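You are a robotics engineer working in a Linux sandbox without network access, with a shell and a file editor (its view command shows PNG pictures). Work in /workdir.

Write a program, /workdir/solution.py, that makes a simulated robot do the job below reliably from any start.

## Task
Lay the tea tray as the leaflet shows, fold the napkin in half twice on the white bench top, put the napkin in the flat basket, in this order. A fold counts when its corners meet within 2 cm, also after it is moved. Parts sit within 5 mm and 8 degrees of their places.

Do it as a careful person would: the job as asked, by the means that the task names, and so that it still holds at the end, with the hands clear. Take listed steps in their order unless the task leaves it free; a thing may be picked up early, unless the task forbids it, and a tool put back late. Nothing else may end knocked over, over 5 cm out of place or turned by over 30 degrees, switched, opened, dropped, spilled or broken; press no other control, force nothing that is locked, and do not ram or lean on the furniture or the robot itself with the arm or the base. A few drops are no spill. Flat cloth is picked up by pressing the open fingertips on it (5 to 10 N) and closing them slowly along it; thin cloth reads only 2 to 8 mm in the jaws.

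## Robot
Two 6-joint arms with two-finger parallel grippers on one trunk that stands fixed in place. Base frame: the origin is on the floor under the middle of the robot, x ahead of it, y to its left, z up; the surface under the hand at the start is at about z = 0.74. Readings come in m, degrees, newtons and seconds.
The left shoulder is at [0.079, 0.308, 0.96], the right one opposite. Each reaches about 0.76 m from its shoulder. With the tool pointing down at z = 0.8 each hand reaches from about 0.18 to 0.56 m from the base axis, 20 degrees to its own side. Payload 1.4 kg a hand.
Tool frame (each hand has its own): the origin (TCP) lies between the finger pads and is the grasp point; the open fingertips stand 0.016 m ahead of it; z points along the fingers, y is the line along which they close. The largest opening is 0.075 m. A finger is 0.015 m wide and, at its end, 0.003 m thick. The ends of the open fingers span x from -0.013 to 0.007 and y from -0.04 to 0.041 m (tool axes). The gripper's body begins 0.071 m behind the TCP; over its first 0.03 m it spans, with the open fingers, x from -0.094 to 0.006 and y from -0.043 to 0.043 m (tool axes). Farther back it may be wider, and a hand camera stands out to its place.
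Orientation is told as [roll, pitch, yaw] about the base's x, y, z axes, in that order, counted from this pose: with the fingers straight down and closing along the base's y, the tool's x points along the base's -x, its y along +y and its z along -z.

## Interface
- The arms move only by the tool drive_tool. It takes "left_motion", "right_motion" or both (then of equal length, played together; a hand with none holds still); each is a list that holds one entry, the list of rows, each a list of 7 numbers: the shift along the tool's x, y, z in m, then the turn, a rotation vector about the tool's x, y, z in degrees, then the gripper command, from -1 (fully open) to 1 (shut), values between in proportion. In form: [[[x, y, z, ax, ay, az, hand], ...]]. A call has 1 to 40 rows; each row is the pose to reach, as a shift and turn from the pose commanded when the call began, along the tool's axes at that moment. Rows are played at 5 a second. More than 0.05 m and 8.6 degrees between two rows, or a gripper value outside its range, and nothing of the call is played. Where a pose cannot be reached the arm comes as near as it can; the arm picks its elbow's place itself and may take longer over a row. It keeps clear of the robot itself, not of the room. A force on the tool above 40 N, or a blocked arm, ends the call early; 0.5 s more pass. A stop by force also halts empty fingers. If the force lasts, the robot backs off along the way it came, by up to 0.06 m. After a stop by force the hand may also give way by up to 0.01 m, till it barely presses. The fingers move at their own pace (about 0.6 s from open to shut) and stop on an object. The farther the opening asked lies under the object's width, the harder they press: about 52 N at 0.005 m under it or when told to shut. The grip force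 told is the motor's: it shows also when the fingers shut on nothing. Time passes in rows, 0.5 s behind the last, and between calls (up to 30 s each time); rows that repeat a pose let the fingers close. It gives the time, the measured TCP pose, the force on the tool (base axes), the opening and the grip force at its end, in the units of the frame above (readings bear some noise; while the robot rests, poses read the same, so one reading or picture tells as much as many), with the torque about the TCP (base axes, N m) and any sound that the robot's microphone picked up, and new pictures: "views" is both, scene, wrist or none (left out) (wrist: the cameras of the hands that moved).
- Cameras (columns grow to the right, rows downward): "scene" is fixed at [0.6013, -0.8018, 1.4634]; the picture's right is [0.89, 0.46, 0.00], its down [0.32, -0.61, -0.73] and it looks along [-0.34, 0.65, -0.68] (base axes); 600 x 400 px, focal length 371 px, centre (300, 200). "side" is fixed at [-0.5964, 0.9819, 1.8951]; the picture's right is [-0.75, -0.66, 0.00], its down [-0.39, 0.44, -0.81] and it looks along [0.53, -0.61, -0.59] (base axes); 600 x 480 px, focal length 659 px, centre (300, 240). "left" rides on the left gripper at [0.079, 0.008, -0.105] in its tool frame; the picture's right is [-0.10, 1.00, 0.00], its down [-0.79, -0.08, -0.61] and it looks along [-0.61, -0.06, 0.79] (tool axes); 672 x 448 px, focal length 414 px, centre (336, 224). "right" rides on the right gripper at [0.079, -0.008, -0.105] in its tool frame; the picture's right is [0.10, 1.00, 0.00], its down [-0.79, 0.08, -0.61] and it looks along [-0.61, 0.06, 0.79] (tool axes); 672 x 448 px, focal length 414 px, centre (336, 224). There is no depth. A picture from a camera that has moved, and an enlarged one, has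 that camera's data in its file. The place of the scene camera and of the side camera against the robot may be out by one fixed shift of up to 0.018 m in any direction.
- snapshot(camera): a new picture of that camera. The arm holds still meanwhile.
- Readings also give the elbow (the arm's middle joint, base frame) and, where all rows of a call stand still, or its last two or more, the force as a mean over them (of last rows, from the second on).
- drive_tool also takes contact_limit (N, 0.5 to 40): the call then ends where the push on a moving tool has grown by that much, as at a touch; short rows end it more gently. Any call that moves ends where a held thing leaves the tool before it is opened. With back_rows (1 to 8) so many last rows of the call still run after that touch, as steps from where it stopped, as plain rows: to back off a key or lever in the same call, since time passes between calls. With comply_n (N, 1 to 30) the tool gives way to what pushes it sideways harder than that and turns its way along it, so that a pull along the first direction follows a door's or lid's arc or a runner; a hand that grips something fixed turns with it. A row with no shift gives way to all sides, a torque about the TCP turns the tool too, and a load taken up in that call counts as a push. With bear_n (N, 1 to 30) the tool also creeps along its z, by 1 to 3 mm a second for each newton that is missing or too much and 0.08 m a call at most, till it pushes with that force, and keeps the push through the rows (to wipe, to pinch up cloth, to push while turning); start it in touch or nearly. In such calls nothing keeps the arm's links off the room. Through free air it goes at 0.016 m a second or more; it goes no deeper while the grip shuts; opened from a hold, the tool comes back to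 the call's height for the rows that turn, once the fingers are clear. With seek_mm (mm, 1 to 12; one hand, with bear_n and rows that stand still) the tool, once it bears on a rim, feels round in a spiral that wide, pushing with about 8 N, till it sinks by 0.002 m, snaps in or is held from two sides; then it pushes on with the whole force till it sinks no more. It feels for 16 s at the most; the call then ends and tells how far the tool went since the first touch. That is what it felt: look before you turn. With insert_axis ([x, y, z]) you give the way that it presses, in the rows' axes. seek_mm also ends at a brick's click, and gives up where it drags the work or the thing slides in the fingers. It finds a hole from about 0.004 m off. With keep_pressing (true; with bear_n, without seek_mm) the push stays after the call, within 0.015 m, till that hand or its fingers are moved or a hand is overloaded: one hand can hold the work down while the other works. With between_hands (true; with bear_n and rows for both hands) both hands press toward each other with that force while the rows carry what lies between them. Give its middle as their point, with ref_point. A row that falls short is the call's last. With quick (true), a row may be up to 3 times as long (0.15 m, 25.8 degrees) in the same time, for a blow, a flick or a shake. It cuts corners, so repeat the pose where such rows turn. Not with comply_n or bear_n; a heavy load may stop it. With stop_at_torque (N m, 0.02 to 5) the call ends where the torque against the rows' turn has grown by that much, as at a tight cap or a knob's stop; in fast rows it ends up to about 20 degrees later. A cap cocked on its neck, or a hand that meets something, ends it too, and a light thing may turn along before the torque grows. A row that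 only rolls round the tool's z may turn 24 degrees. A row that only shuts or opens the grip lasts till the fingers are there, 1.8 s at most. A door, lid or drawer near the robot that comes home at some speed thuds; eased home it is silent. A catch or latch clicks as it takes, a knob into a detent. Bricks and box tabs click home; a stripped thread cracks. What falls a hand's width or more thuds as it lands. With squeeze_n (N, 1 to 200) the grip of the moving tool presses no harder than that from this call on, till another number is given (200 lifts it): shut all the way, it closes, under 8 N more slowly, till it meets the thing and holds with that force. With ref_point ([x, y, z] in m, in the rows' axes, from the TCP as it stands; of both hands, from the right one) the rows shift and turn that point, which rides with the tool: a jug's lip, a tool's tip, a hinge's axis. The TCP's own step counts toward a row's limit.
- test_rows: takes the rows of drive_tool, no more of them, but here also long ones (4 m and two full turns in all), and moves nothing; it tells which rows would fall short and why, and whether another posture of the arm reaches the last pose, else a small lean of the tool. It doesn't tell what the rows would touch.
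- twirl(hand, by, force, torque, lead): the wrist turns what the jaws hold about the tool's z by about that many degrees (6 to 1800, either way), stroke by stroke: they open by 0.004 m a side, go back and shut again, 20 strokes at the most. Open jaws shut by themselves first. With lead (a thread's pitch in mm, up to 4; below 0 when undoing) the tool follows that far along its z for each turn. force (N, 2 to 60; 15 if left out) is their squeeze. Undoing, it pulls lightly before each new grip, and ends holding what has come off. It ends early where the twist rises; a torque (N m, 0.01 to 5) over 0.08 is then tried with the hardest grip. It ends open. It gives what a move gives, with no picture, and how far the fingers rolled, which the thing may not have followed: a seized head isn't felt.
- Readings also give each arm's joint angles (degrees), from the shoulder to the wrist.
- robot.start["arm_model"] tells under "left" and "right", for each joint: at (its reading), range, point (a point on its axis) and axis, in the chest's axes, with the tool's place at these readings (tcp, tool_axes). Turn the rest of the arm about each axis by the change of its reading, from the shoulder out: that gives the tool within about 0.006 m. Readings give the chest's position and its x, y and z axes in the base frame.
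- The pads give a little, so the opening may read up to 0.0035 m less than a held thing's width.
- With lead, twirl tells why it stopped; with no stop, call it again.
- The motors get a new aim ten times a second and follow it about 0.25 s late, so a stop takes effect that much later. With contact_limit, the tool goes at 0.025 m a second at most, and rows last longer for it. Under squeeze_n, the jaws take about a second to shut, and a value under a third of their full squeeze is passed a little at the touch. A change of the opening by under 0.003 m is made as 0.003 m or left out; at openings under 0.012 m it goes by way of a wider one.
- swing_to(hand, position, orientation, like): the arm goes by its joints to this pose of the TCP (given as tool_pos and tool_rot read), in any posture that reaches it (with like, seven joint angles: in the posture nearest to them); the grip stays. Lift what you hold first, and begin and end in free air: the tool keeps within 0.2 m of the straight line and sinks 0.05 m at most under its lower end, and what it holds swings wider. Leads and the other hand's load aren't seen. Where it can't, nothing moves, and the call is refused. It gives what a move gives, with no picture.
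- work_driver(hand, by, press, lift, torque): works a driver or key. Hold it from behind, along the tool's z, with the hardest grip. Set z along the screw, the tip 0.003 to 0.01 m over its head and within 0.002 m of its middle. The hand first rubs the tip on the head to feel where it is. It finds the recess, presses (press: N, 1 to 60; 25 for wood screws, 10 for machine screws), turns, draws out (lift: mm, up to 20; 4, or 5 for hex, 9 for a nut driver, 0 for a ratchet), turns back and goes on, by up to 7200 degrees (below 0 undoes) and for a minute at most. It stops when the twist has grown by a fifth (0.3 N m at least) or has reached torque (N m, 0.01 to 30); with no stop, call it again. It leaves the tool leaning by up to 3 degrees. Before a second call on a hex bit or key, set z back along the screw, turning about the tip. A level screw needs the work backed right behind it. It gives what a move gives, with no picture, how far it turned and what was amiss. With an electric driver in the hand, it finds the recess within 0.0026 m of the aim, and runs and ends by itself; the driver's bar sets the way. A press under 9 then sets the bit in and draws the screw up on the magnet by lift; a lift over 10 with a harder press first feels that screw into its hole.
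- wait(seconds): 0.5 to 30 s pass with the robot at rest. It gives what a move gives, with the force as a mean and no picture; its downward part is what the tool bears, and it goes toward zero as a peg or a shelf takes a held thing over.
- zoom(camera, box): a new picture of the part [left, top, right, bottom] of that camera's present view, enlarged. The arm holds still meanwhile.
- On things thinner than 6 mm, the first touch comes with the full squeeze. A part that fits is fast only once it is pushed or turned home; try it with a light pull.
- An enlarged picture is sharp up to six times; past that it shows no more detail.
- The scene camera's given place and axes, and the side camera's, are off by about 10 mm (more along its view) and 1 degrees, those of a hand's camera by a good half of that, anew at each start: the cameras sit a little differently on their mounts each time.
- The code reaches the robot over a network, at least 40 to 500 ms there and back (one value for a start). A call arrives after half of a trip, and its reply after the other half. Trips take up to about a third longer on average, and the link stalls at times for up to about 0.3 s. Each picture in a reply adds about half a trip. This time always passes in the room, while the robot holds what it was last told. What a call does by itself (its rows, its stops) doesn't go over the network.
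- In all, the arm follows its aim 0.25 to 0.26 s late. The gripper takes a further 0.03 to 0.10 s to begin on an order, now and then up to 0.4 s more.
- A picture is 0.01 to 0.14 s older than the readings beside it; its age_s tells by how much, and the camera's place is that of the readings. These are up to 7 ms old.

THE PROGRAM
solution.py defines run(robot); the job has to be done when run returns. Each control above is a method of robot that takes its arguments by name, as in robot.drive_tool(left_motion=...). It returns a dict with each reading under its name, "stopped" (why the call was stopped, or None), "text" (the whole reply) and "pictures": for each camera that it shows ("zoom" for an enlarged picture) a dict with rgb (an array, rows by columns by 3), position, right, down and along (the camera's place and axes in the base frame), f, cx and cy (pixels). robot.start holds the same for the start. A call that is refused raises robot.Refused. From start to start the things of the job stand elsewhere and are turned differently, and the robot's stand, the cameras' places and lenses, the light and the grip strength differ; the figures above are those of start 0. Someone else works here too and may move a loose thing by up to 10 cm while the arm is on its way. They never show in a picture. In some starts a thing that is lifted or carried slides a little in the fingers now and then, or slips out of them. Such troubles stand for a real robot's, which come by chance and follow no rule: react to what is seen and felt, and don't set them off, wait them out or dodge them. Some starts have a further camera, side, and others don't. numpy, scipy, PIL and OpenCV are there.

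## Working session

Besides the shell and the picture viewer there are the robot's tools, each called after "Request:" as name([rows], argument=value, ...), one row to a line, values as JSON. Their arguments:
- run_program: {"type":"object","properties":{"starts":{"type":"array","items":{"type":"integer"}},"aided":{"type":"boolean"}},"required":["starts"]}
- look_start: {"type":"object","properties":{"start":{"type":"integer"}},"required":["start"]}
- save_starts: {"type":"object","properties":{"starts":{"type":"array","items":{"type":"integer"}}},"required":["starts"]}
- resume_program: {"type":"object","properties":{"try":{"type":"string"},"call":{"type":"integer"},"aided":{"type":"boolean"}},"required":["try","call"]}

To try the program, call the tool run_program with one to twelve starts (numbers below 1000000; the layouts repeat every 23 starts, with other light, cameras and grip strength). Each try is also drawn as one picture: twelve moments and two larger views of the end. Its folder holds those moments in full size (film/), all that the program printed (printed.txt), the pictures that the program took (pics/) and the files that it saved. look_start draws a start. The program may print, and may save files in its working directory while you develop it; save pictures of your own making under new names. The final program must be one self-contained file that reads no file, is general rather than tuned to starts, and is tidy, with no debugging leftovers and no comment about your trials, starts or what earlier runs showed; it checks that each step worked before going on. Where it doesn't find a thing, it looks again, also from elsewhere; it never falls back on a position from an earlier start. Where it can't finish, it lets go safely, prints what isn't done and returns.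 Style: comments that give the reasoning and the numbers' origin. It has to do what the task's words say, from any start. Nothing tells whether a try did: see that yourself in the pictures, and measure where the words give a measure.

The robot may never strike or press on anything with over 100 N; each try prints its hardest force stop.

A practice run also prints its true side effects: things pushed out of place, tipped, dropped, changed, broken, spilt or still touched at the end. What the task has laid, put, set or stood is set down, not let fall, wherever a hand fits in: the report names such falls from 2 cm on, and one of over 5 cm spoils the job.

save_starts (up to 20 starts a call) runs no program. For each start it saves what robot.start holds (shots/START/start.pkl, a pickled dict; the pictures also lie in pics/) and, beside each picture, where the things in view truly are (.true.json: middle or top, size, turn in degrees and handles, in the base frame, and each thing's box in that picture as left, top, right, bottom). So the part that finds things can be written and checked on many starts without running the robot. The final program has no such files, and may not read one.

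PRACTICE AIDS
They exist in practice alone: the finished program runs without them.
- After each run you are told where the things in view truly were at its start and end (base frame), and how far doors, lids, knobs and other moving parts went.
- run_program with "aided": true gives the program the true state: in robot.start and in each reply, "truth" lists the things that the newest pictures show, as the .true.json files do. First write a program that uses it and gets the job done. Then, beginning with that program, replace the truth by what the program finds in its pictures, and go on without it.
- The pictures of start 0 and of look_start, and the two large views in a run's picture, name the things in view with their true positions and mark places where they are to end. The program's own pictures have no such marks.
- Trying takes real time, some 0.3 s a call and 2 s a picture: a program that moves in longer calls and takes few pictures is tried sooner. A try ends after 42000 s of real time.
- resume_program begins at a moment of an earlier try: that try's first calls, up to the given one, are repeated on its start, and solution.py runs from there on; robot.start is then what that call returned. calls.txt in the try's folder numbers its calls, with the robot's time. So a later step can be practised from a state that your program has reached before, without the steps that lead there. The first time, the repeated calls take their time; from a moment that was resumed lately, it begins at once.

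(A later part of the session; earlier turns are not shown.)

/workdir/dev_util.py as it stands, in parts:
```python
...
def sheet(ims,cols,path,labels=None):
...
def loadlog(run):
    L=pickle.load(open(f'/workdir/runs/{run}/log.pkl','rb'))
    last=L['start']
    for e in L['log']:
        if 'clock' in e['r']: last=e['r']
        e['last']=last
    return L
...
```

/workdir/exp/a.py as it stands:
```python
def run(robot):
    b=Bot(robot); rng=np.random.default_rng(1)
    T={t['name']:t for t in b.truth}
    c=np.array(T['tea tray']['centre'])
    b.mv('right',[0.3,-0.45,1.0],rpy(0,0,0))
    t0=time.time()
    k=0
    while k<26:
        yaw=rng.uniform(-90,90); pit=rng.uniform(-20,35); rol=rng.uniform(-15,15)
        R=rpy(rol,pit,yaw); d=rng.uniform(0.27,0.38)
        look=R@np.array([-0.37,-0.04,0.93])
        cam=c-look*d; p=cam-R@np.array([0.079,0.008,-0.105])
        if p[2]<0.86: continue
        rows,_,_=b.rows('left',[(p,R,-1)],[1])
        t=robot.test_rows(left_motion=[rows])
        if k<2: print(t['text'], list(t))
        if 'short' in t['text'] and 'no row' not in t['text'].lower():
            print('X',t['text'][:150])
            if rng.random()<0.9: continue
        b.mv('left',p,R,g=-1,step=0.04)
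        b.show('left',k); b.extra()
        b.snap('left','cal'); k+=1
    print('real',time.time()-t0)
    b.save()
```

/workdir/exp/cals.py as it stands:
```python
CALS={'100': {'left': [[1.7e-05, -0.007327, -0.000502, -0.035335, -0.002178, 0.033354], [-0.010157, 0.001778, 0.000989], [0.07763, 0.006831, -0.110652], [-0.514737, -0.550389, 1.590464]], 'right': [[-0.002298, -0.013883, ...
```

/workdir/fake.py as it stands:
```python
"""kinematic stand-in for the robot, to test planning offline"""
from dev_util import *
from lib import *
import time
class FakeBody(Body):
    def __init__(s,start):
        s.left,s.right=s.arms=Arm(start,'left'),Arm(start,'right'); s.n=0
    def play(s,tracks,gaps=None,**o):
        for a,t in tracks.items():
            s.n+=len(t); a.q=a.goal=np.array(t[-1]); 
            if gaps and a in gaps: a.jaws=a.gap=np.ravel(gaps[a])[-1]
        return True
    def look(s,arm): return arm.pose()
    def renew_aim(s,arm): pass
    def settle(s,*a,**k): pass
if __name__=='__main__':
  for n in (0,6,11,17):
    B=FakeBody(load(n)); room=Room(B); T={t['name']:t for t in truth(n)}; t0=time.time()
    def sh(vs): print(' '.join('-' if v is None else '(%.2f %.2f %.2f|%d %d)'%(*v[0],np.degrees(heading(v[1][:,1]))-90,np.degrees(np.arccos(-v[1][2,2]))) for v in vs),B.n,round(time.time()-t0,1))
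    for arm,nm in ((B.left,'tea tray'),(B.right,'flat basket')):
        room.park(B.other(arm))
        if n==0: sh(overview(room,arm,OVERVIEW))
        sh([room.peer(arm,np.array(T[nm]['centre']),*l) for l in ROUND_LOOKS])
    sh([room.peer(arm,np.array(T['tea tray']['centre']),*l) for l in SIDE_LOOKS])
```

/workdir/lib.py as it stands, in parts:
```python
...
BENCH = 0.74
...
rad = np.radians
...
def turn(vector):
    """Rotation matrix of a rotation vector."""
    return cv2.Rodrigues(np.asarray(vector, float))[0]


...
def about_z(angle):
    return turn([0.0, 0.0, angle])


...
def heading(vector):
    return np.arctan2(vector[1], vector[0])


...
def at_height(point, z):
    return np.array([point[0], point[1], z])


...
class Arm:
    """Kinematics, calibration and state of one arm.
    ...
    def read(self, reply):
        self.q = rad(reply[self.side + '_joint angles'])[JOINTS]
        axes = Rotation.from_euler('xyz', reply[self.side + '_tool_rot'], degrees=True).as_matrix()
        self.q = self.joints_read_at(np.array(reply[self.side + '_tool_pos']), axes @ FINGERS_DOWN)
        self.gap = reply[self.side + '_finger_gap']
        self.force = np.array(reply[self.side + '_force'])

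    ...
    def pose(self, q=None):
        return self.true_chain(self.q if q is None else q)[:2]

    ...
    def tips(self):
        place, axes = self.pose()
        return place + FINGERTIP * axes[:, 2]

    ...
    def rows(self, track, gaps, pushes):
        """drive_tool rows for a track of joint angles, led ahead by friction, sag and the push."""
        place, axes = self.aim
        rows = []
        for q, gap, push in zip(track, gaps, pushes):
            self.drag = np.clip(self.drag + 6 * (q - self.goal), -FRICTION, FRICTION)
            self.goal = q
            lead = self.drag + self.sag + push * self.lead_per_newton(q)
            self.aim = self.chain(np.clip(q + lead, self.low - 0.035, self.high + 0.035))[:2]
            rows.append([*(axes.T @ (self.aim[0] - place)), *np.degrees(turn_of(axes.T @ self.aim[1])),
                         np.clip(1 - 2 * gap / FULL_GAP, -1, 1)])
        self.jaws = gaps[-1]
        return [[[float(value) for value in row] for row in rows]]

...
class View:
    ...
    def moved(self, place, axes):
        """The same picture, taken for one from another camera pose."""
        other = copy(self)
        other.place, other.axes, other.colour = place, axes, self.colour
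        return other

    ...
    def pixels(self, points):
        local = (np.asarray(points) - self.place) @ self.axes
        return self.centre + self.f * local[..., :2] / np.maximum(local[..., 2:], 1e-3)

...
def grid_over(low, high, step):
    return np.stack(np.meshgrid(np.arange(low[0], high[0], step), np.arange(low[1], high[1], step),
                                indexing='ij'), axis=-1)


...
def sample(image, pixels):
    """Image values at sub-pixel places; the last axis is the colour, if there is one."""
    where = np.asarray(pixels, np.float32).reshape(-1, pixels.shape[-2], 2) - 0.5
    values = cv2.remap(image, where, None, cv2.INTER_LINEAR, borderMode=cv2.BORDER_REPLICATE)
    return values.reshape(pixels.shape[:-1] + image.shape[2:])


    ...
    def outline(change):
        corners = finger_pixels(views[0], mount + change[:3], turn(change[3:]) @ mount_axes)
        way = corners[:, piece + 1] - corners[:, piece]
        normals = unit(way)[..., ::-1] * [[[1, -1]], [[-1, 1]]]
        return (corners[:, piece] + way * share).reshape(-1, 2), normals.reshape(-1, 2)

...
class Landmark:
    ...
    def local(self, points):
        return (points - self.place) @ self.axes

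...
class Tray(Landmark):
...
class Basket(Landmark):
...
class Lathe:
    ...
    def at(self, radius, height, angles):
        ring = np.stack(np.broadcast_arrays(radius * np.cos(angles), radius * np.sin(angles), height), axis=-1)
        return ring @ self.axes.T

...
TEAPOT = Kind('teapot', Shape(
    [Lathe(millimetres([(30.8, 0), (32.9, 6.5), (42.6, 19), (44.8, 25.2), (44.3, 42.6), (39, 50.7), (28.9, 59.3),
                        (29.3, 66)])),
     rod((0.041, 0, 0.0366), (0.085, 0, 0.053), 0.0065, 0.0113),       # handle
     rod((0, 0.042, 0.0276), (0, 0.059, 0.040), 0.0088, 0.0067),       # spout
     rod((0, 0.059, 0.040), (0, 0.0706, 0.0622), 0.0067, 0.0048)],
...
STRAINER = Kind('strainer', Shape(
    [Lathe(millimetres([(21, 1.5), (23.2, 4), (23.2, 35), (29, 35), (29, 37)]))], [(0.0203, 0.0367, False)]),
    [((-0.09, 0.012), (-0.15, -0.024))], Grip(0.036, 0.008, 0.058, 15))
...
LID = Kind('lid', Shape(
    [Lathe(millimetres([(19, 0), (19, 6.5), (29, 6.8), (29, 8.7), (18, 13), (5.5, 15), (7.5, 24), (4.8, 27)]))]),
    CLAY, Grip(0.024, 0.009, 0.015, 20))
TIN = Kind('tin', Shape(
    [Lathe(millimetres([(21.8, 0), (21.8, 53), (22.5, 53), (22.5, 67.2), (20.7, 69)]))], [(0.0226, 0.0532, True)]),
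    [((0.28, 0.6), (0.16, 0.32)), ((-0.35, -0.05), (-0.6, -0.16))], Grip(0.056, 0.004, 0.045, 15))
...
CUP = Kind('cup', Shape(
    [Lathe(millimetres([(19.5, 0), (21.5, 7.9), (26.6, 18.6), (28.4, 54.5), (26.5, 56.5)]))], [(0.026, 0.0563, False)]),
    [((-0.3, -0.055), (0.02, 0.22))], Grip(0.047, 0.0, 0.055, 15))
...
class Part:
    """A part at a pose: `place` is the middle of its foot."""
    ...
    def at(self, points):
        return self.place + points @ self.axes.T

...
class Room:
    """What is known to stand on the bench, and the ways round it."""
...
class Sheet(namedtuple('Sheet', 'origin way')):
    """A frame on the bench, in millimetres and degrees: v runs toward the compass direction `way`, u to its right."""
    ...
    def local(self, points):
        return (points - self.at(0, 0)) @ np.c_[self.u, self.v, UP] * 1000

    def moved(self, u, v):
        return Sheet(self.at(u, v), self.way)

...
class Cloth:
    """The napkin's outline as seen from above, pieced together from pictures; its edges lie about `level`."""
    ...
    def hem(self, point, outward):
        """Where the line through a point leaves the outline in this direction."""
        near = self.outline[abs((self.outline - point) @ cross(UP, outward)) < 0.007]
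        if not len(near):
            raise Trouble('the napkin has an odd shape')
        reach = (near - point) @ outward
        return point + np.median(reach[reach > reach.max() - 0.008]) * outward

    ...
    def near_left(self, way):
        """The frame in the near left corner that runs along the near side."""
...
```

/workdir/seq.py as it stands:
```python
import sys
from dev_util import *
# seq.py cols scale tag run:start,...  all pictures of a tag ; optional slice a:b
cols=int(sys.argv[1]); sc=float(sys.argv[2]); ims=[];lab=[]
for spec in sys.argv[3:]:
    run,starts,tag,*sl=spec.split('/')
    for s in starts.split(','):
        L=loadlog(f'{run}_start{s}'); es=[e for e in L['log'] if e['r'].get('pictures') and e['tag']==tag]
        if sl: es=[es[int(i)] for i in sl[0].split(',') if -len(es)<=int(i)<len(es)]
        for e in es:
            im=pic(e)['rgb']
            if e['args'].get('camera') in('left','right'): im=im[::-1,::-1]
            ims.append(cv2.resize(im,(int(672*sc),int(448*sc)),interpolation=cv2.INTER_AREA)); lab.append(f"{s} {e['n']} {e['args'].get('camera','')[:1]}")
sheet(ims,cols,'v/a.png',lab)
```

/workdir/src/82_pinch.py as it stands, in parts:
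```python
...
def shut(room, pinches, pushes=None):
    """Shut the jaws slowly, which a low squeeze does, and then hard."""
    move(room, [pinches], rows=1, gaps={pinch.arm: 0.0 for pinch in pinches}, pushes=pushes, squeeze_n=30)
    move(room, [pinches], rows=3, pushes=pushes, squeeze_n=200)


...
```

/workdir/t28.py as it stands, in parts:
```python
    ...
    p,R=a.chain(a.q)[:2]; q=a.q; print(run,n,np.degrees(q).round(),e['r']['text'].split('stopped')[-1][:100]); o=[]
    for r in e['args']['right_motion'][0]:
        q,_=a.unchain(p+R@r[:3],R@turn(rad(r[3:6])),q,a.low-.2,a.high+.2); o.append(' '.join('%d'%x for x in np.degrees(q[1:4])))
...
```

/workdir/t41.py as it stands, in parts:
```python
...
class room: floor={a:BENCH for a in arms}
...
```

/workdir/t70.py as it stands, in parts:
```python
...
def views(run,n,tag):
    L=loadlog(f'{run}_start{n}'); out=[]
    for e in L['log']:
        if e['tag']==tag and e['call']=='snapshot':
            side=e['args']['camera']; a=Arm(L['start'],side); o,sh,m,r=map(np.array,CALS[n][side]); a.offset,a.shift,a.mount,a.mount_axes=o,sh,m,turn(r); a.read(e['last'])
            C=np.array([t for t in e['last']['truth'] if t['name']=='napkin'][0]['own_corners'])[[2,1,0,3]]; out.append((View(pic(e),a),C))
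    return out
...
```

View /workdir/v/a.png

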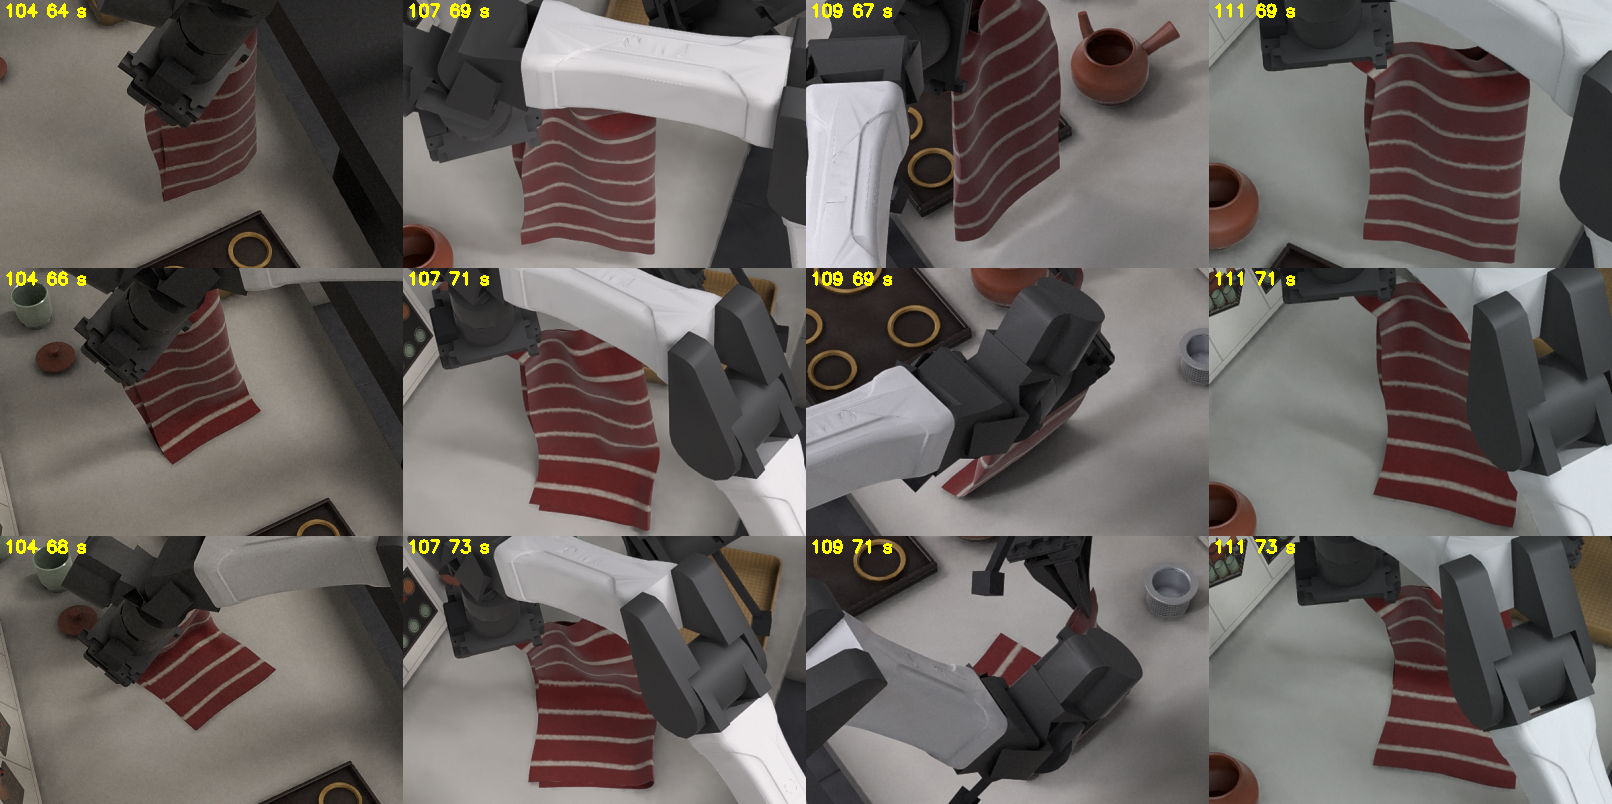

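```bash
cd /workdir && for d in runs/037_start*; do echo == ${d##*start}; grep -E "FIRST|SECOND| F1| fin|hang|apex|down| low|PACKET|empty" $d/trace.txt | cut -c1-150; done
```

```text
== 100
2 FIRST [0.435,-0.025,0.74] 0.4188790204786391 0
21 F1 [290,257,1] [148,39,1] [74,141,17] [96,155,20] 16.0 16.0
21 SECOND 0 [0.294,0.24,0.74] A [20,12,-90] [55,0,0] [45,0,-85] B [45,0,-130] [25,0,-100] [45,0,-90] sp 21
== 101
2 FIRST [0.45,-0.16,0.74] 0.5585053606381855 40
21 F1 [304,154,1] [301,142,1] [0,147,1] [2,149,1] 16.3 16.1
21 SECOND 0 [0.305,-0.074,0.74] A [20,12,-90] [55,0,40] [45,0,-85] B [35,0,-130] [35,0,-100] [55,0,-90] sp 15
34 fin [301,155,1] [300,143,1] [0,143,11] [4,136,17] 74.5 2.1
43 hang [27,139,37] [16,127,40] [8,152,313] [11,140,318] 2.1 2.1
47 apex [84,149,1] [74,145,3] [198,153,149] [199,141,155] 2.1 2.1
52 down [-2,2,-15] [8,-2,-13] [-4,6,12] [-2,-6,17] max 33 2.1 2.1
56 low [-3,2,-9] [7,-2,-7] [-3,5,6] [-1,-5,10] max 20 2.1 20.2
60 PACKET [-9,3,-10] [1,0,-7] [5,3,6] [3,-6,10] max 25 75.0 20.2
== 103
2 FIRST [0.435,-0.04,0.74] 0.5585053606381855 0
21 F1 [304,149,2] [301,147,1] [0,149,1] [3,147,2] 15.6 16.0
21 SECOND 0 [0.293,0.052,0.74] A [20,12,-90] [55,0,0] [45,0,-85] B [45,0,-130] [25,0,-100] [55,0,-90] sp 15
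33 fin [300,150,2] [297,148,1] [-4,137,10] [3,129,17] 74.9 2.0
42 hang [42,98,27] [32,107,31] [11,155,318] [15,141,319] 2.3 2.0
46 apex [73,126,1] [66,126,2] [204,154,168] [207,140,169] 2.3 2.0
51 down [-13,1,-17] [-7,2,-16] [12,5,16] [8,-8,18] max 42 2.3 2.0
55 low [-4,-3,-10] [3,-2,-10] [3,10,9] [-1,-5,11] max 23 2.3 19.9
59 PACKET [-4,-6,-8] [3,-5,-8] [4,9,5] [-2,2,11] max 21 74.9 19.9
== 104
2 FIRST [0.435,-0.085,0.74] 0.4188790204786391 40
21 F1 [306,153,2] [300,143,1] [-2,143,1] [3,153,1] 16.2 16.4
21 SECOND 0 [0.303,0.023,0.74] A [20,-10,-90] [55,0,40] [45,0,-85] B [35,0,-130] [35,0,-100] [55,0,-90] sp 10
33 fin [302,150,2] [296,142,1] [3,156,31] [9,156,29] 74.9 1.8
42 hang [87,134,39] [79,130,48] [14,150,312] [17,147,309] 2.2 1.8
46 apex [102,169,1] [92,167,3] [203,149,156] [207,146,153] 2.2 1.8
51 down [0,1,-14] [8,-1,-13] [-2,1,14] [-6,-2,13] max 29 2.0 1.8
55 low [-4,2,-7] [4,-1,-6] [2,0,8] [-2,-2,7] max 16 2.0 20.3
59 PACKET [-9,2,0] [0,0,0] [10,-2,0] [-2,0,2] max 19 74.9 20.3
== 106
2 FIRST [0.435,-0.04,0.74] 0.2792526803190927 75
21 F1 [305,150,2] [302,146,1] [-1,150,1] [3,146,2] 15.8 15.8
21 SECOND 0 [0.323,0.085,0.74] A [20,-10,-90] [55,0,75] [45,0,-85] B [35,0,-130] [35,0,-100] [55,0,-90] sp 15
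36 fin [301,150,2] [298,145,1] [4,155,31] [11,149,35] 74.9 2.0
47 hang [60,142,34] [36,133,38] [9,153,310] [13,143,311] 2.0 2.0
51 apex [76,125,1] [70,124,1] [203,151,153] [207,142,155] 2.0 2.0
56 down [-7,3,-14] [0,2,-14] [6,2,13] [1,-7,14] max 30 2.0 2.0
60 low [-6,1,-8] [1,1,-8] [5,4,7] [0,-6,8] max 18 2.0 19.8
64 PACKET [-10,2,-1] [-2,1,-1] [11,2,-1] [1,-5,3] max 20 74.9 19.8
== 108
2 FIRST [0.42,-0.07,0.74] 0.2792526803190927 40
21 F1 [304,151,2] [302,145,1] [0,149,1] [2,147,2] 16.3 16.2
21 SECOND 0 [0.312,0.056,0.74] A [20,-10,-90] [55,0,40] [45,0,-85] B [35,0,-130] [35,0,-100] [55,0,-90] sp 11
36 fin [300,150,2] [299,143,1] [9,163,35] [14,157,38] 75.0 2.1
47 hang [86,129,45] [32,146,49] [11,155,317] [14,145,317] 2.1 2.1
51 apex [78,137,1] [75,136,1] [201,158,155] [204,148,156] 2.1 2.1
56 down [-4,2,-14] [-1,0,-14] [4,4,14] [1,-5,14] max 29 2.1 2.1
60 low [-3,0,-9] [0,-2,-9] [3,6,8] [0,-4,8] max 19 2.1 20.0
64 PACKET [-6,0,-1] [-3,-1,-1] [2,6,1] [7,-5,-1] max 13 75.0 20.0
== 109
2 FIRST [0.435,-0.145,0.74] 0.5585053606381855 75
20 F1 [304,149,2] [301,147,1] [-1,148,1] [3,148,1] 16.3 15.6
20 SECOND 0 [0.295,-0.052,0.74] A [20,12,-90] [55,0,75] [45,0,-85] B [35,0,-130] [35,0,-100] [55,0,-90] sp 14
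30 fin [300,150,2] [297,147,1] [-5,137,9] [3,126,16] 74.9 1.9
38 hang [37,111,25] [19,117,33] [9,152,306] [14,138,314] 1.9 1.9
42 apex [76,124,1] [74,128,2] [207,154,146] [205,137,152] 1.9 1.9
47 down [0,-1,-15] [2,4,-14] [-3,7,10] [1,-10,17] max 33 1.9 1.9
51 low [-3,-3,-8] [0,0,-7] [-1,9,3] [4,-6,10] max 19 1.9 20.2
55 PACKET [-15,1,-2] [-12,5,-1] [20,1,-2] [7,-7,4] max 34 74.9 20.2
== 111
2 FIRST [0.45,-0.07,0.74] 0.6981317007977318 0
21 F1 [306,149,2] [300,147,1] [-1,148,1] [4,148,2] 16.3 16.1
21 SECOND 0 [0.3,0.001,0.74] A [20,12,-90] [55,0,0] [45,0,-85] B [35,0,-130] [25,0,-100] [55,0,-90] sp 13
36 fin [302,151,2] [298,148,1] [-3,137,10] [6,127,16] 74.9 1.9
48 hang [49,87,27] [44,98,33] [17,155,311] [20,140,314] 1.9 1.9
52 apex [98,135,1] [82,131,2] [203,155,159] [205,139,164] 1.9 1.9
57 down [-13,4,-17] [2,1,-16] [7,6,15] [5,-11,19] max 43 1.9 1.9
61 low [-9,0,-10] [7,-2,-8] [2,9,8] [0,-7,12] max 24 1.9 20.4
65 PACKET [-14,-2,0] [1,-3,0] [3,11,0] [10,-5,0] max 24 74.4 20.4
== 2
2 FIRST [0.435,0.02,0.74] 0.5585053606381855 0
21 F1 [231,150,1] [233,146,1] [64,32,1] [80,264,1] 15.6 15.9
21 SECOND 0 [0.334,0.017,0.74] A [20,12,-90] [55,0,0] [45,0,-85] B [45,0,-130] [35,0,-100] [55,0,-90] sp 18
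32 empty
47 empty
49 GAVE UP empty ['run2222', 'run2350', 'fold22291']
== 20
2 FIRST [0.45,-0.16,0.74] 0.5585053606381855 75
21 F1 [303,151,2] [302,145,1] [1,148,1] [3,148,2] 15.6 15.9
21 SECOND 0 [0.309,-0.069,0.74] A [20,12,-90] [55,0,75] [45,0,-85] B [35,0,-130] [45,0,-100] [55,0,-90] sp 14
34 fin [300,151,2] [300,145,1] [-1,141,11] [4,133,17] 75.0 2.1
44 hang [27,110,29] [21,111,35] [10,152,308] [13,140,313] 2.1 2.1
48 apex [70,112,1] [70,113,2] [200,153,154] [201,140,159] 2.1 2.1
53 down [-5,-1,-15] [-4,1,-14] [5,7,13] [4,-7,17] max 33 2.1 2.1
== 6
2 FIRST [0.435,0.065,0.74] 0.4188790204786391 40
20 F1 [306,151,2] [299,145,1] [-2,155,1] [5,141,2] 16.2 16.1
20 SECOND 0 [0.306,0.169,0.74] A [20,12,-90] [55,0,40] [45,0,-85] B [45,0,-130] [15,0,-100] [55,0,-90] sp 10
28 empty
46 fin [304,152,2] [297,146,1] [-2,146,15] [25,115,26] 75.0 1.6
56 hang [50,106,17] [22,112,44] [2,157,323] [15,120,316] 1.9 1.6
60 apex [100,124,1] [85,159,1] [197,159,167] [210,123,158] 1.9 1.6
65 down [-9,-13,-15] [14,19,-15] [8,13,18] [-13,-20,13] max 55 1.9 1.6
69 low [-10,-17,-10] [14,19,-10] [9,16,14] [-13,-17,8] max 48 1.9 20.3
73 PACKET [-12,-16,0] [13,18,0] [15,10,0] [-16,-12,2] max 42 75.0 20.3
== 8
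2 FIRST [0.435,-0.025,0.74] 0.4188790204786391 75
21 F1 [305,148,2] [300,148,1] [-1,147,1] [4,149,1] 15.7 15.4
21 SECOND 0 [0.307,0.086,0.74] A [20,12,-90] [55,0,75] [45,0,-85] B [45,0,-130] [25,0,-100] [55,0,-90] sp 14
33 fin [300,150,2] [296,149,1] [-6,134,9] [3,123,17] 75.0 2.0
43 hang [37,114,28] [38,121,34] [6,150,318] [10,136,319] 2.2 2.0
47 apex [76,138,1] [73,143,2] [197,152,154] [201,137,156] 2.2 2.0
52 down [-5,0,-16] [-2,6,-15] [6,4,14] [2,-11,16] max 35 2.2 1.7
56 low [-2,-3,-9] [0,2,-7] [3,9,8] [-2,-8,10] max 21 2.2 20.4
60 PACKET [-3,-6,-1] [-1,-1,0] [6,8,0] [-2,-2,2] max 16 75.0 20.4
```

```bash
cd /workdir && python3 seq.py 4 0.6 038/107,111/packetview 038/107,111/entry 038/107,111/in 038/107,111/basketview 038/100,104/strip 038/112/flat/0,1
```

```text
(no output)
```

View /workdir/v/a.png

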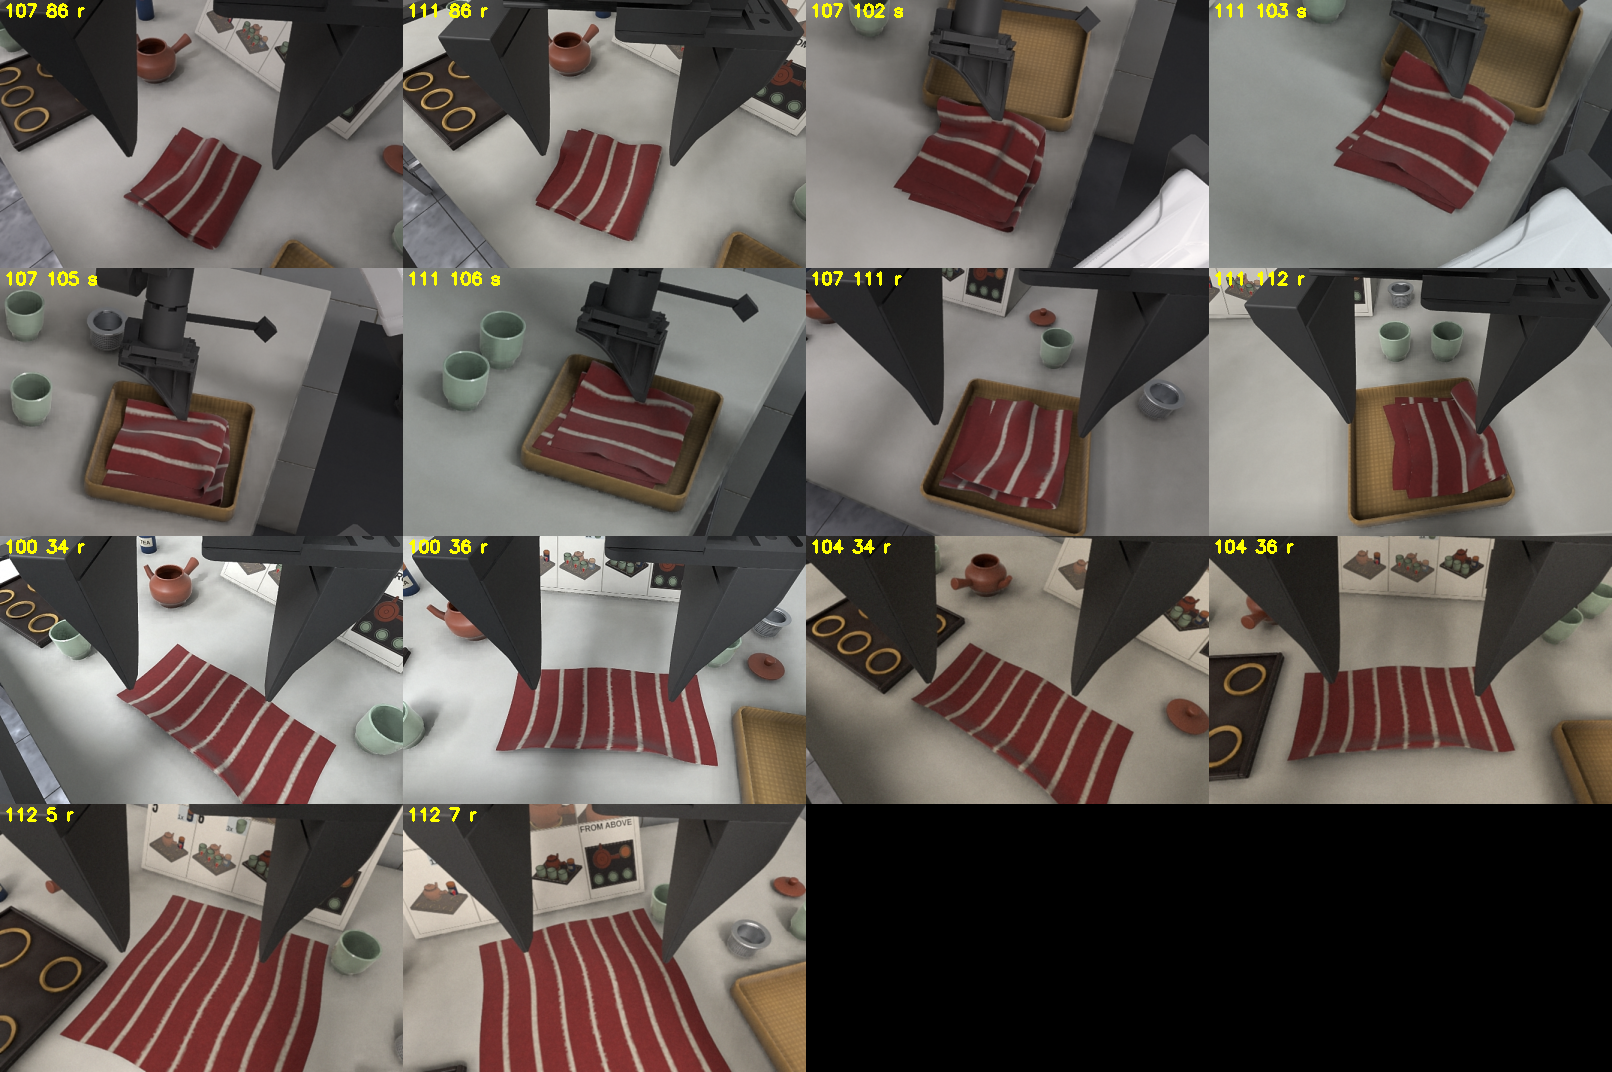

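```bash
cd /workdir && cat t70.py | head -40; cat dev_util.py
```

```text
import sys
from fake import *
exec(open('exp/cals.py').read())
def views(run,n,tag):
    L=loadlog(f'{run}_start{n}'); out=[]
    for e in L['log']:
        if e['tag']==tag and e['call']=='snapshot':
            side=e['args']['camera']; a=Arm(L['start'],side); o,sh,m,r=map(np.array,CALS[n][side]); a.offset,a.shift,a.mount,a.mount_axes=o,sh,m,turn(r); a.read(e['last'])
            C=np.array([t for t in e['last']['truth'] if t['name']=='napkin'][0]['own_corners'])[[2,1,0,3]]; out.append((View(pic(e),a),C))
    return out
if __name__=='__main__':
  ims=[]
  for n in '101 103 104 106 108 109 111 20 6 8'.split():
    for tag,idx in (('enter',[2,3]),('midB',[0,1])):
      for v,C in views('037',n,tag):
        P=v.pixels(C[idx]); c=P.mean(0).astype(int); t=tint_of(v,NAPKIN)*v.clear
        im=v.rgb.copy(); m=(t>.5).astype(np.uint8)
        f=lambda x:cv2.resize(cv2.copyMakeBorder(x,60,60,60,60,0)[c[1]+15:c[1]+105,c[0]+15:c[0]+105],None,fx=3,fy=3,interpolation=cv2.INTER_NEAREST)
        im=f(im); cs=cv2.findContours(f(m),cv2.RETR_LIST,cv2.CHAIN_APPROX_NONE)[0]; cv2.drawContours(im,cs,-1,(0,255,255),1)
        for p,col in zip(P,((255,255,0),(0,255,0))): cv2.circle(im,tuple(((p-c+45)*3).astype(int).tolist()),3,col,-1)
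        ims.append(im)
  sheet(ims[::2]+ims[1::2],5,'v/a.png')
import pickle, json, numpy as np, cv2
from PIL import Image
def load(s): return pickle.load(open(f'/workdir/shots/{s}/start.pkl','rb'))
def truth(s):
    import glob
    out=[]
    for f in glob.glob(f'/workdir/shots/{s}/pics/*.true.json'):
        for t in json.load(open(f))['things']:
            key=(t['name'],tuple(t.get('centre',t.get('top'))))
            if key not in [k for k,_ in out]: out.append((key,t))
    return [t for _,t in out]
def sheet(ims,cols,path,labels=None):
    h=max(i.shape[0] for i in ims); w=max(i.shape[1] for i in ims)
    rows=(len(ims)+cols-1)//cols
    S=np.zeros((rows*h,cols*w,3),np.uint8)
    for k,i in enumerate(ims):
        i=np.ascontiguousarray(i).copy()
        if i.ndim==2: i=np.dstack([i]*3)
        if labels: cv2.putText(i,str(labels[k]),(4,16),0,0.55,(255,255,0),2)
        S[k//cols*h:k//cols*h+i.shape[0],k%cols*w:k%cols*w+i.shape[1]]=i
    Image.fromarray(S).save(path)
def loadlog(run):
    L=pickle.load(open(f'/workdir/runs/{run}/log.pkl','rb'))
    last=L['start']
    for e in L['log']:
        if 'clock' in e['r']: last=e['r']
        e['last']=last
    return L
def pic(e):
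    c,p=next(iter(e['r']['pictures'].items()))
    return dict(p,rgb=cv2.imdecode(p['png'],1))
```

```bash
cd /workdir && cat > t73.py <<'E'
# the right hand's poses at the crease grip, against the true corners
import sys; from fake import *
exec(open('exp/cals.py').read())
def arms(L,n):
    out={}
    for side in('left','right'):
        a=Arm(L['start'],side); o,sh,m,r=map(np.array,CALS[n][side]); a.offset,a.shift,a.mount,a.mount_axes=o,sh,m,turn(r); out[side]=a
    return out
def corners(r):
    t=[t for t in r.get('truth',[]) if t['name']=='napkin']; return np.array(t[0]['own_corners'])[[2,1,0,3]] if t else None
if __name__=='__main__':
  run=sys.argv[1]
  for n in sys.argv[2].split(','):
    L=loadlog(f'{run}_start{n}'); a=arms(L,n)['right']; log=L['log']
    ks=[i for i,e in enumerate(log) if e['args'].get('squeeze_n')==30 and 'left_motion' not in e['args']]
    k=ks[0]; C=corners(log[k-8]['last']); left,right=C[2:].mean(0),C[:2].mean(0); f=Sheet(left,heading(right-left)+np.pi/2).moved(0,-148)
    print(n,end=': ')
    for i in range(k-int(sys.argv[3]),k+2):
        e=log[i]
        if e['call']!='drive_tool' or 'right_motion' not in e['args']: continue
        a.read(e['r']); R=a.pose()[1]; y=R[:,1]*np.sign(R[2,1]); low=a.tips()-a.gap/2*y
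        print('%d:%s g%.1f F%.0f'%(len(e['args']['right_motion'][0]),str(f.local(low).round().astype(int).tolist()).replace(' ',''),a.gap*1e3,a.force[2]),end='  ')
    print('lean %.0f'%np.degrees(np.arcsin(y[2])))
E
python3 t73.py 038 100,101,102,103,106,108,21,104,107,109,111 8; echo; python3 t73.py 037 101,103,104,106,108,109,111,20,8,6 6
```

```text
100: 16:[19,-18,39] g40.0 F1  3:[19,-19,7] g40.0 F3  1:[20,-20,4] g40.0 F1  1:[21,-20,5] g40.0 F-0  5:[20,-20,1] g40.0 F6  10:[21,2,3] g40.0 F2  1:[20,1,2] g40.0 F1  5:[20,15,2] g11.9 F2  1:[21,20,3] g0.0 F2  3:[21,20,3] g0.0 F1  lean 21
101: 3:[23,-19,5] g39.8 F1  1:[25,-19,4] g39.8 F1  5:[26,-19,-1] g39.6 F10  10:[26,2,1] g39.8 F3  1:[26,1,1] g39.8 F3  1:[26,1,1] g39.8 F4  1:[26,1,1] g39.8 F3  5:[25,13,1] g11.5 F4  1:[25,19,1] g0.0 F3  3:[25,19,1] g0.0 F3  lean 20
102: 1:[22,-18,7] g39.9 F1  1:[24,-19,4] g39.9 F-2  5:[24,-19,3] g39.9 F5  10:[26,3,5] g39.9 F2  1:[26,2,5] g39.9 F2  1:[23,1,5] g39.9 F1  1:[24,1,4] g39.9 F1  5:[24,14,4] g11.7 F3  1:[24,19,4] g0.0 F2  3:[24,19,4] g0.0 F2  lean 20
103: 1:[21,-12,8] g40.2 F0  1:[22,-14,5] g40.2 F0  5:[24,-16,1] g39.8 F7  10:[25,2,2] g39.8 F3  1:[25,2,2] g40.2 F1  1:[24,2,2] g40.2 F2  1:[22,6,3] g40.2 F-0  5:[23,21,3] g10.5 F2  1:[22,27,3] g0.0 F4  3:[22,27,3] g0.0 F3  lean 21
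106: 1:[28,-17,4] g39.6 F0  1:[25,-15,5] g39.6 F-2  5:[24,-16,1] g39.6 F5  10:[26,5,4] g39.6 F2  1:[28,5,2] g39.6 F2  1:[29,4,3] g39.6 F1  1:[26,5,3] g39.6 F1  5:[26,20,2] g11.9 F2  1:[27,25,2] g0.0 F2  3:[27,25,2] g0.0 F4  lean 21
108: 3:[22,-21,16] g40.0 F2  1:[23,-22,8] g40.0 F1  5:[23,-21,3] g39.9 F5  10:[23,0,5] g40.0 F4  1:[23,1,5] g40.0 F1  1:[24,1,5] g39.9 F2  1:[25,0,4] g39.9 F1  5:[26,13,4] g10.8 F4  1:[27,17,4] g0.0 F2  3:[27,17,4] g0.0 F3  lean 20
21: 15:[23,-16,42] g40.0 F2  3:[25,-19,9] g40.0 F3  5:[25,-18,2] g40.0 F4  10:[25,2,5] g40.0 F1  1:[25,1,5] g40.0 F1  1:[24,2,4] g40.0 F1  1:[24,3,4] g39.8 F1  5:[25,15,4] g11.8 F3  1:[26,21,4] g0.0 F3  3:[26,21,4] g0.0 F2  lean 20
104: 17:[17,-18,41] g40.0 F1  3:[20,-20,9] g40.0 F3  1:[19,-20,9] g40.0 F5  1:[20,-19,9] g40.0 F5  1:[20,-19,9] g40.0 F4  5:[20,-19,8] g40.0 F11  10:[20,-1,9] g40.0 F7  5:[19,12,8] g11.9 F5  1:[20,16,9] g2.0 F4  3:[20,16,9] g2.0 F4  lean 20
107: 1:[21,-24,7] g40.0 F1  1:[22,-26,6] g40.0 F1  5:[22,-25,-1] g40.0 F5  10:[21,-5,0] g40.0 F1  1:[23,-6,-1] g39.9 F1  1:[24,-5,-1] g40.0 F2  1:[23,-3,1] g40.0 F1  5:[25,7,-1] g12.2 F3  1:[24,14,1] g2.1 F1  3:[24,14,1] g1.9 F2  lean 20
109: 3:[27,-21,6] g39.8 F3  1:[29,-23,5] g39.8 F1  1:[29,-24,4] g39.8 F1  1:[27,-23,5] g39.8 F-0  5:[26,-20,-1] g39.6 F9  10:[28,-3,0] g39.8 F2  1:[28,-3,0] g39.8 F1  5:[27,11,-1] g12.0 F4  1:[28,21,5] g1.9 F4  3:[28,21,5] g1.9 F2  lean 22
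111: 3:[22,-20,8] g39.8 F2  1:[22,-20,6] g39.8 F2  1:[23,-21,5] g39.8 F2  1:[21,-19,7] g39.8 F0  5:[19,-19,1] g39.6 F5  10:[25,0,1] g39.8 F3  1:[22,0,3] g39.8 F2  5:[23,13,1] g12.0 F3  1:[23,18,2] g1.9 F2  3:[23,18,2] g1.9 F2  lean 20

101: 1:[17,-27,10] g40.0 F3  1:[18,-26,10] g40.0 F-0  6:[18,-26,-2] g40.0 F8  11:[19,-7,-1] g40.0 F2  1:[17,-7,-1] g40.0 F0  4:[16,8,-2] g12.2 F2  1:[16,13,-1] g2.1 F2  2:[16,13,-1] g2.1 F2  lean 20
103: 3:[18,-26,10] g39.8 F4  1:[18,-26,10] g39.8 F2  6:[18,-27,1] g39.8 F9  11:[18,-6,1] g39.8 F4  1:[17,-6,1] g39.8 F2  4:[17,7,1] g11.7 F2  1:[18,12,3] g2.0 F3  2:[18,12,3] g2.0 F3  lean 20
104: 1:[23,-25,9] g40.3 F1  1:[24,-25,10] g40.3 F-2  6:[23,-24,5] g40.3 F8  11:[24,-5,9] g40.3 F2  1:[24,-6,6] g40.3 F2  4:[19,8,5] g12.4 F5  1:[17,15,8] g2.0 F3  2:[17,15,8] g2.0 F4  lean 21
106: 1:[19,-27,8] g39.6 F-2  6:[19,-27,0] g39.6 F4  11:[17,-6,2] g39.6 F1  1:[19,-6,2] g39.6 F1  1:[18,-6,0] g39.6 F2  4:[17,8,0] g12.2 F2  1:[17,13,2] g2.0 F2  2:[17,13,1] g2.0 F3  lean 20
108: 1:[18,-27,7] g40.1 F-3  6:[17,-27,2] g40.1 F7  11:[19,-8,5] g40.1 F1  1:[19,-7,3] g40.1 F2  1:[18,-6,4] g40.1 F0  4:[18,7,3] g12.2 F3  1:[17,13,4] g2.1 F2  2:[17,13,4] g2.1 F2  lean 20
109: 8:[18,-25,43] g39.6 F0  3:[17,-26,10] g39.6 F3  6:[17,-25,-2] g39.6 F8  11:[18,-5,-1] g39.6 F2  4:[18,6,-2] g12.0 F6  1:[18,14,0] g1.9 F2  2:[18,14,0] g1.9 F2  lean 20
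111: 1:[18,-23,11] g40.1 F-1  1:[18,-24,11] g40.1 F-1  6:[19,-29,-2] g40.1 F9  11:[19,-8,-1] g40.1 F1  1:[17,-5,0] g40.1 F2  4:[17,9,-1] g12.2 F4  1:[17,14,0] g1.9 F3  2:[17,14,0] g1.9 F2  lean 20
20: 1:[17,-27,9] g39.8 F-2  1:[17,-26,10] g39.8 F-1  6:[16,-24,2] g39.8 F13  11:[16,-3,4] g39.8 F0  1:[18,-6,3] g39.8 F2  4:[18,6,2] g12.2 F5  1:[18,13,4] g2.1 F3  2:[18,13,4] g2.1 F2  lean 20
8: 3:[16,-27,11] g39.5 F2  1:[18,-24,9] g39.5 F2  1:[17,-26,10] g39.5 F-2  6:[18,-27,1] g39.5 F8  11:[18,-6,2] g39.5 F3  4:[17,8,0] g11.5 F3  1:[18,13,2] g1.7 F2  2:[18,13,2] g1.7 F2  lean 20
6: 8:[16,-26,42] g40.0 F1  3:[16,-26,11] g40.0 F2  6:[16,-26,1] g39.9 F8  11:[17,-5,2] g40.0 F1  4:[18,7,0] g12.3 F3  1:[18,12,1] g0.0 F2  2:[18,12,0] g0.0 F2  lean 20
```

```bash
cd /workdir && cat > t74.py <<'E'
from t70 import *
import pickle
def room_of(run,n):
    L=loadlog(f'{run}_start{n}'); room=Room(None); c=CALS[n]; room.tray,room.basket=Tray(*c['marks'][0]),Basket(*c['marks'][1])
    K={'small cup':CUP,'tea tin':TIN,'tea strainer':STRAINER,'teapot lid':LID,'clay teapot':TEAPOT}
    for t in L['start']['truth']:
        if t['name'] in K:
            p=at_height(t['centre'],BENCH); R=about_z(rad(t['yaw'])); room.parts.append(Part(K[t['name']],p-R@[.022,.0145,0]*(t['name']=='clay teapot'),R))
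    return room
def top(v,f,us,vs,z,k=3):
    g=grid_over([vs[0],us[0]],[vs[1],us[1]],1/k); P=f.at(g[...,1:],g[...,:1],z); return sample(v.rgb,v.pixels(P))[::-1].copy(),lambda p:(int((f.local(p)[0]-us[0])*k),int((vs[1]-f.local(p)[1])*k))
if __name__=='__main__':
  ims=[]
  for n in sys.argv[1].split(','):
    V=views('038',n,'strip'); C=V[0][1]; room=room_of('038',n); cloth=Cloth(room,[v for v,_ in V],BENCH+.005)
    left,right=C[2:].mean(0),C[:2].mean(0); f=Sheet(left,heading(right-left)+np.pi/2).moved(0,-148)
    seen=cloth.near_left(f.way); print(n,f.local(seen.origin).round(),np.degrees(seen.way-f.way).round(1),[int(f.local(cloth.hem(f.at(u,70),-f.v))[1]) for u in (10,20,50,100,150,200,250,290)],[int(f.local(cloth.hem(f.at(u,70),f.v))[1]) for u in (10,20,50,100,150,200,250,290)],[int(f.local(cloth.hem(f.at(150,v),-f.u))[0]) for v in (20,70,130)])
    for v,_ in V[:2]:
        im,px=top(v,f,(-30,335),(-25,175),3,2)
        for p in cloth.outline[::3]: cv2.circle(im,px(p),1,(0,255,255),-1)
        for p in list(C)+[f.at(0,0),f.at(304,0)]: cv2.circle(im,px(p),3,(0,255,0),-1)
        ims.append(im)
  sheet(ims[:6],2,'v/a.png')
E
python3 t74.py 100,103,107,101,102,104,106,108,109,111,21
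```

```text
100 [3. 5. 0.] -0.7 [3, 4, 9, 11, 13, 14, 6, 1] [148, 147, 146, 152, 155, 151, 149, 149] [3, 3, -1]
103 [6. 8. 0.] -0.6 [5, 5, 11, 12, 15, 17, 8, 4] [147, 147, 148, 154, 156, 152, 150, 151] [4, 5, -1]
107 [4. 1. 0.] -1.0 [1, 0, 3, 4, 5, 7, 0, -3] [145, 145, 147, 144, 147, 142, 139, 139] [7, 4, -1]
101 [8. 4. 0.] -0.6 [3, 2, 6, 9, 12, 12, 4, 0] [146, 145, 144, 149, 151, 147, 144, 145] [7, 7, 1]
102 [5. 8. 0.] -2.1 [7, 7, 9, 7, 8, 9, 4, 1] [147, 146, 147, 151, 156, 151, 148, 148] [7, 6, 0]
104 [2. 5. 0.] -0.6 [2, 4, 8, 10, 11, 10, 6, 0] [147, 147, 147, 151, 154, 150, 146, 146] [3, 2, -3]
106 [11.  9.  0.] -0.6 [6, 6, 10, 11, 12, 12, 8, 3] [146, 146, 145, 150, 154, 150, 147, 148] [10, 10, 7]
108 [5. 6. 0.] -1.7 [3, 4, 8, 8, 9, 8, 2, -3] [146, 145, 145, 149, 152, 147, 144, 144] [6, 6, 2]
109 [11.  2.  0.] -0.9 [1, 0, 3, 6, 9, 10, 2, -2] [145, 145, 142, 146, 149, 145, 144, 144] [10, 10, 8]
111 [5. 5. 0.] -1.3 [3, 3, 7, 9, 10, 9, 3, -2] [147, 145, 144, 149, 152, 147, 144, 145] [5, 4, 2]
21 [7. 8. 0.] -0.8 [6, 6, 10, 11, 14, 14, 7, 1] [148, 147, 147, 152, 156, 152, 148, 150] [7, 6, 3]
```

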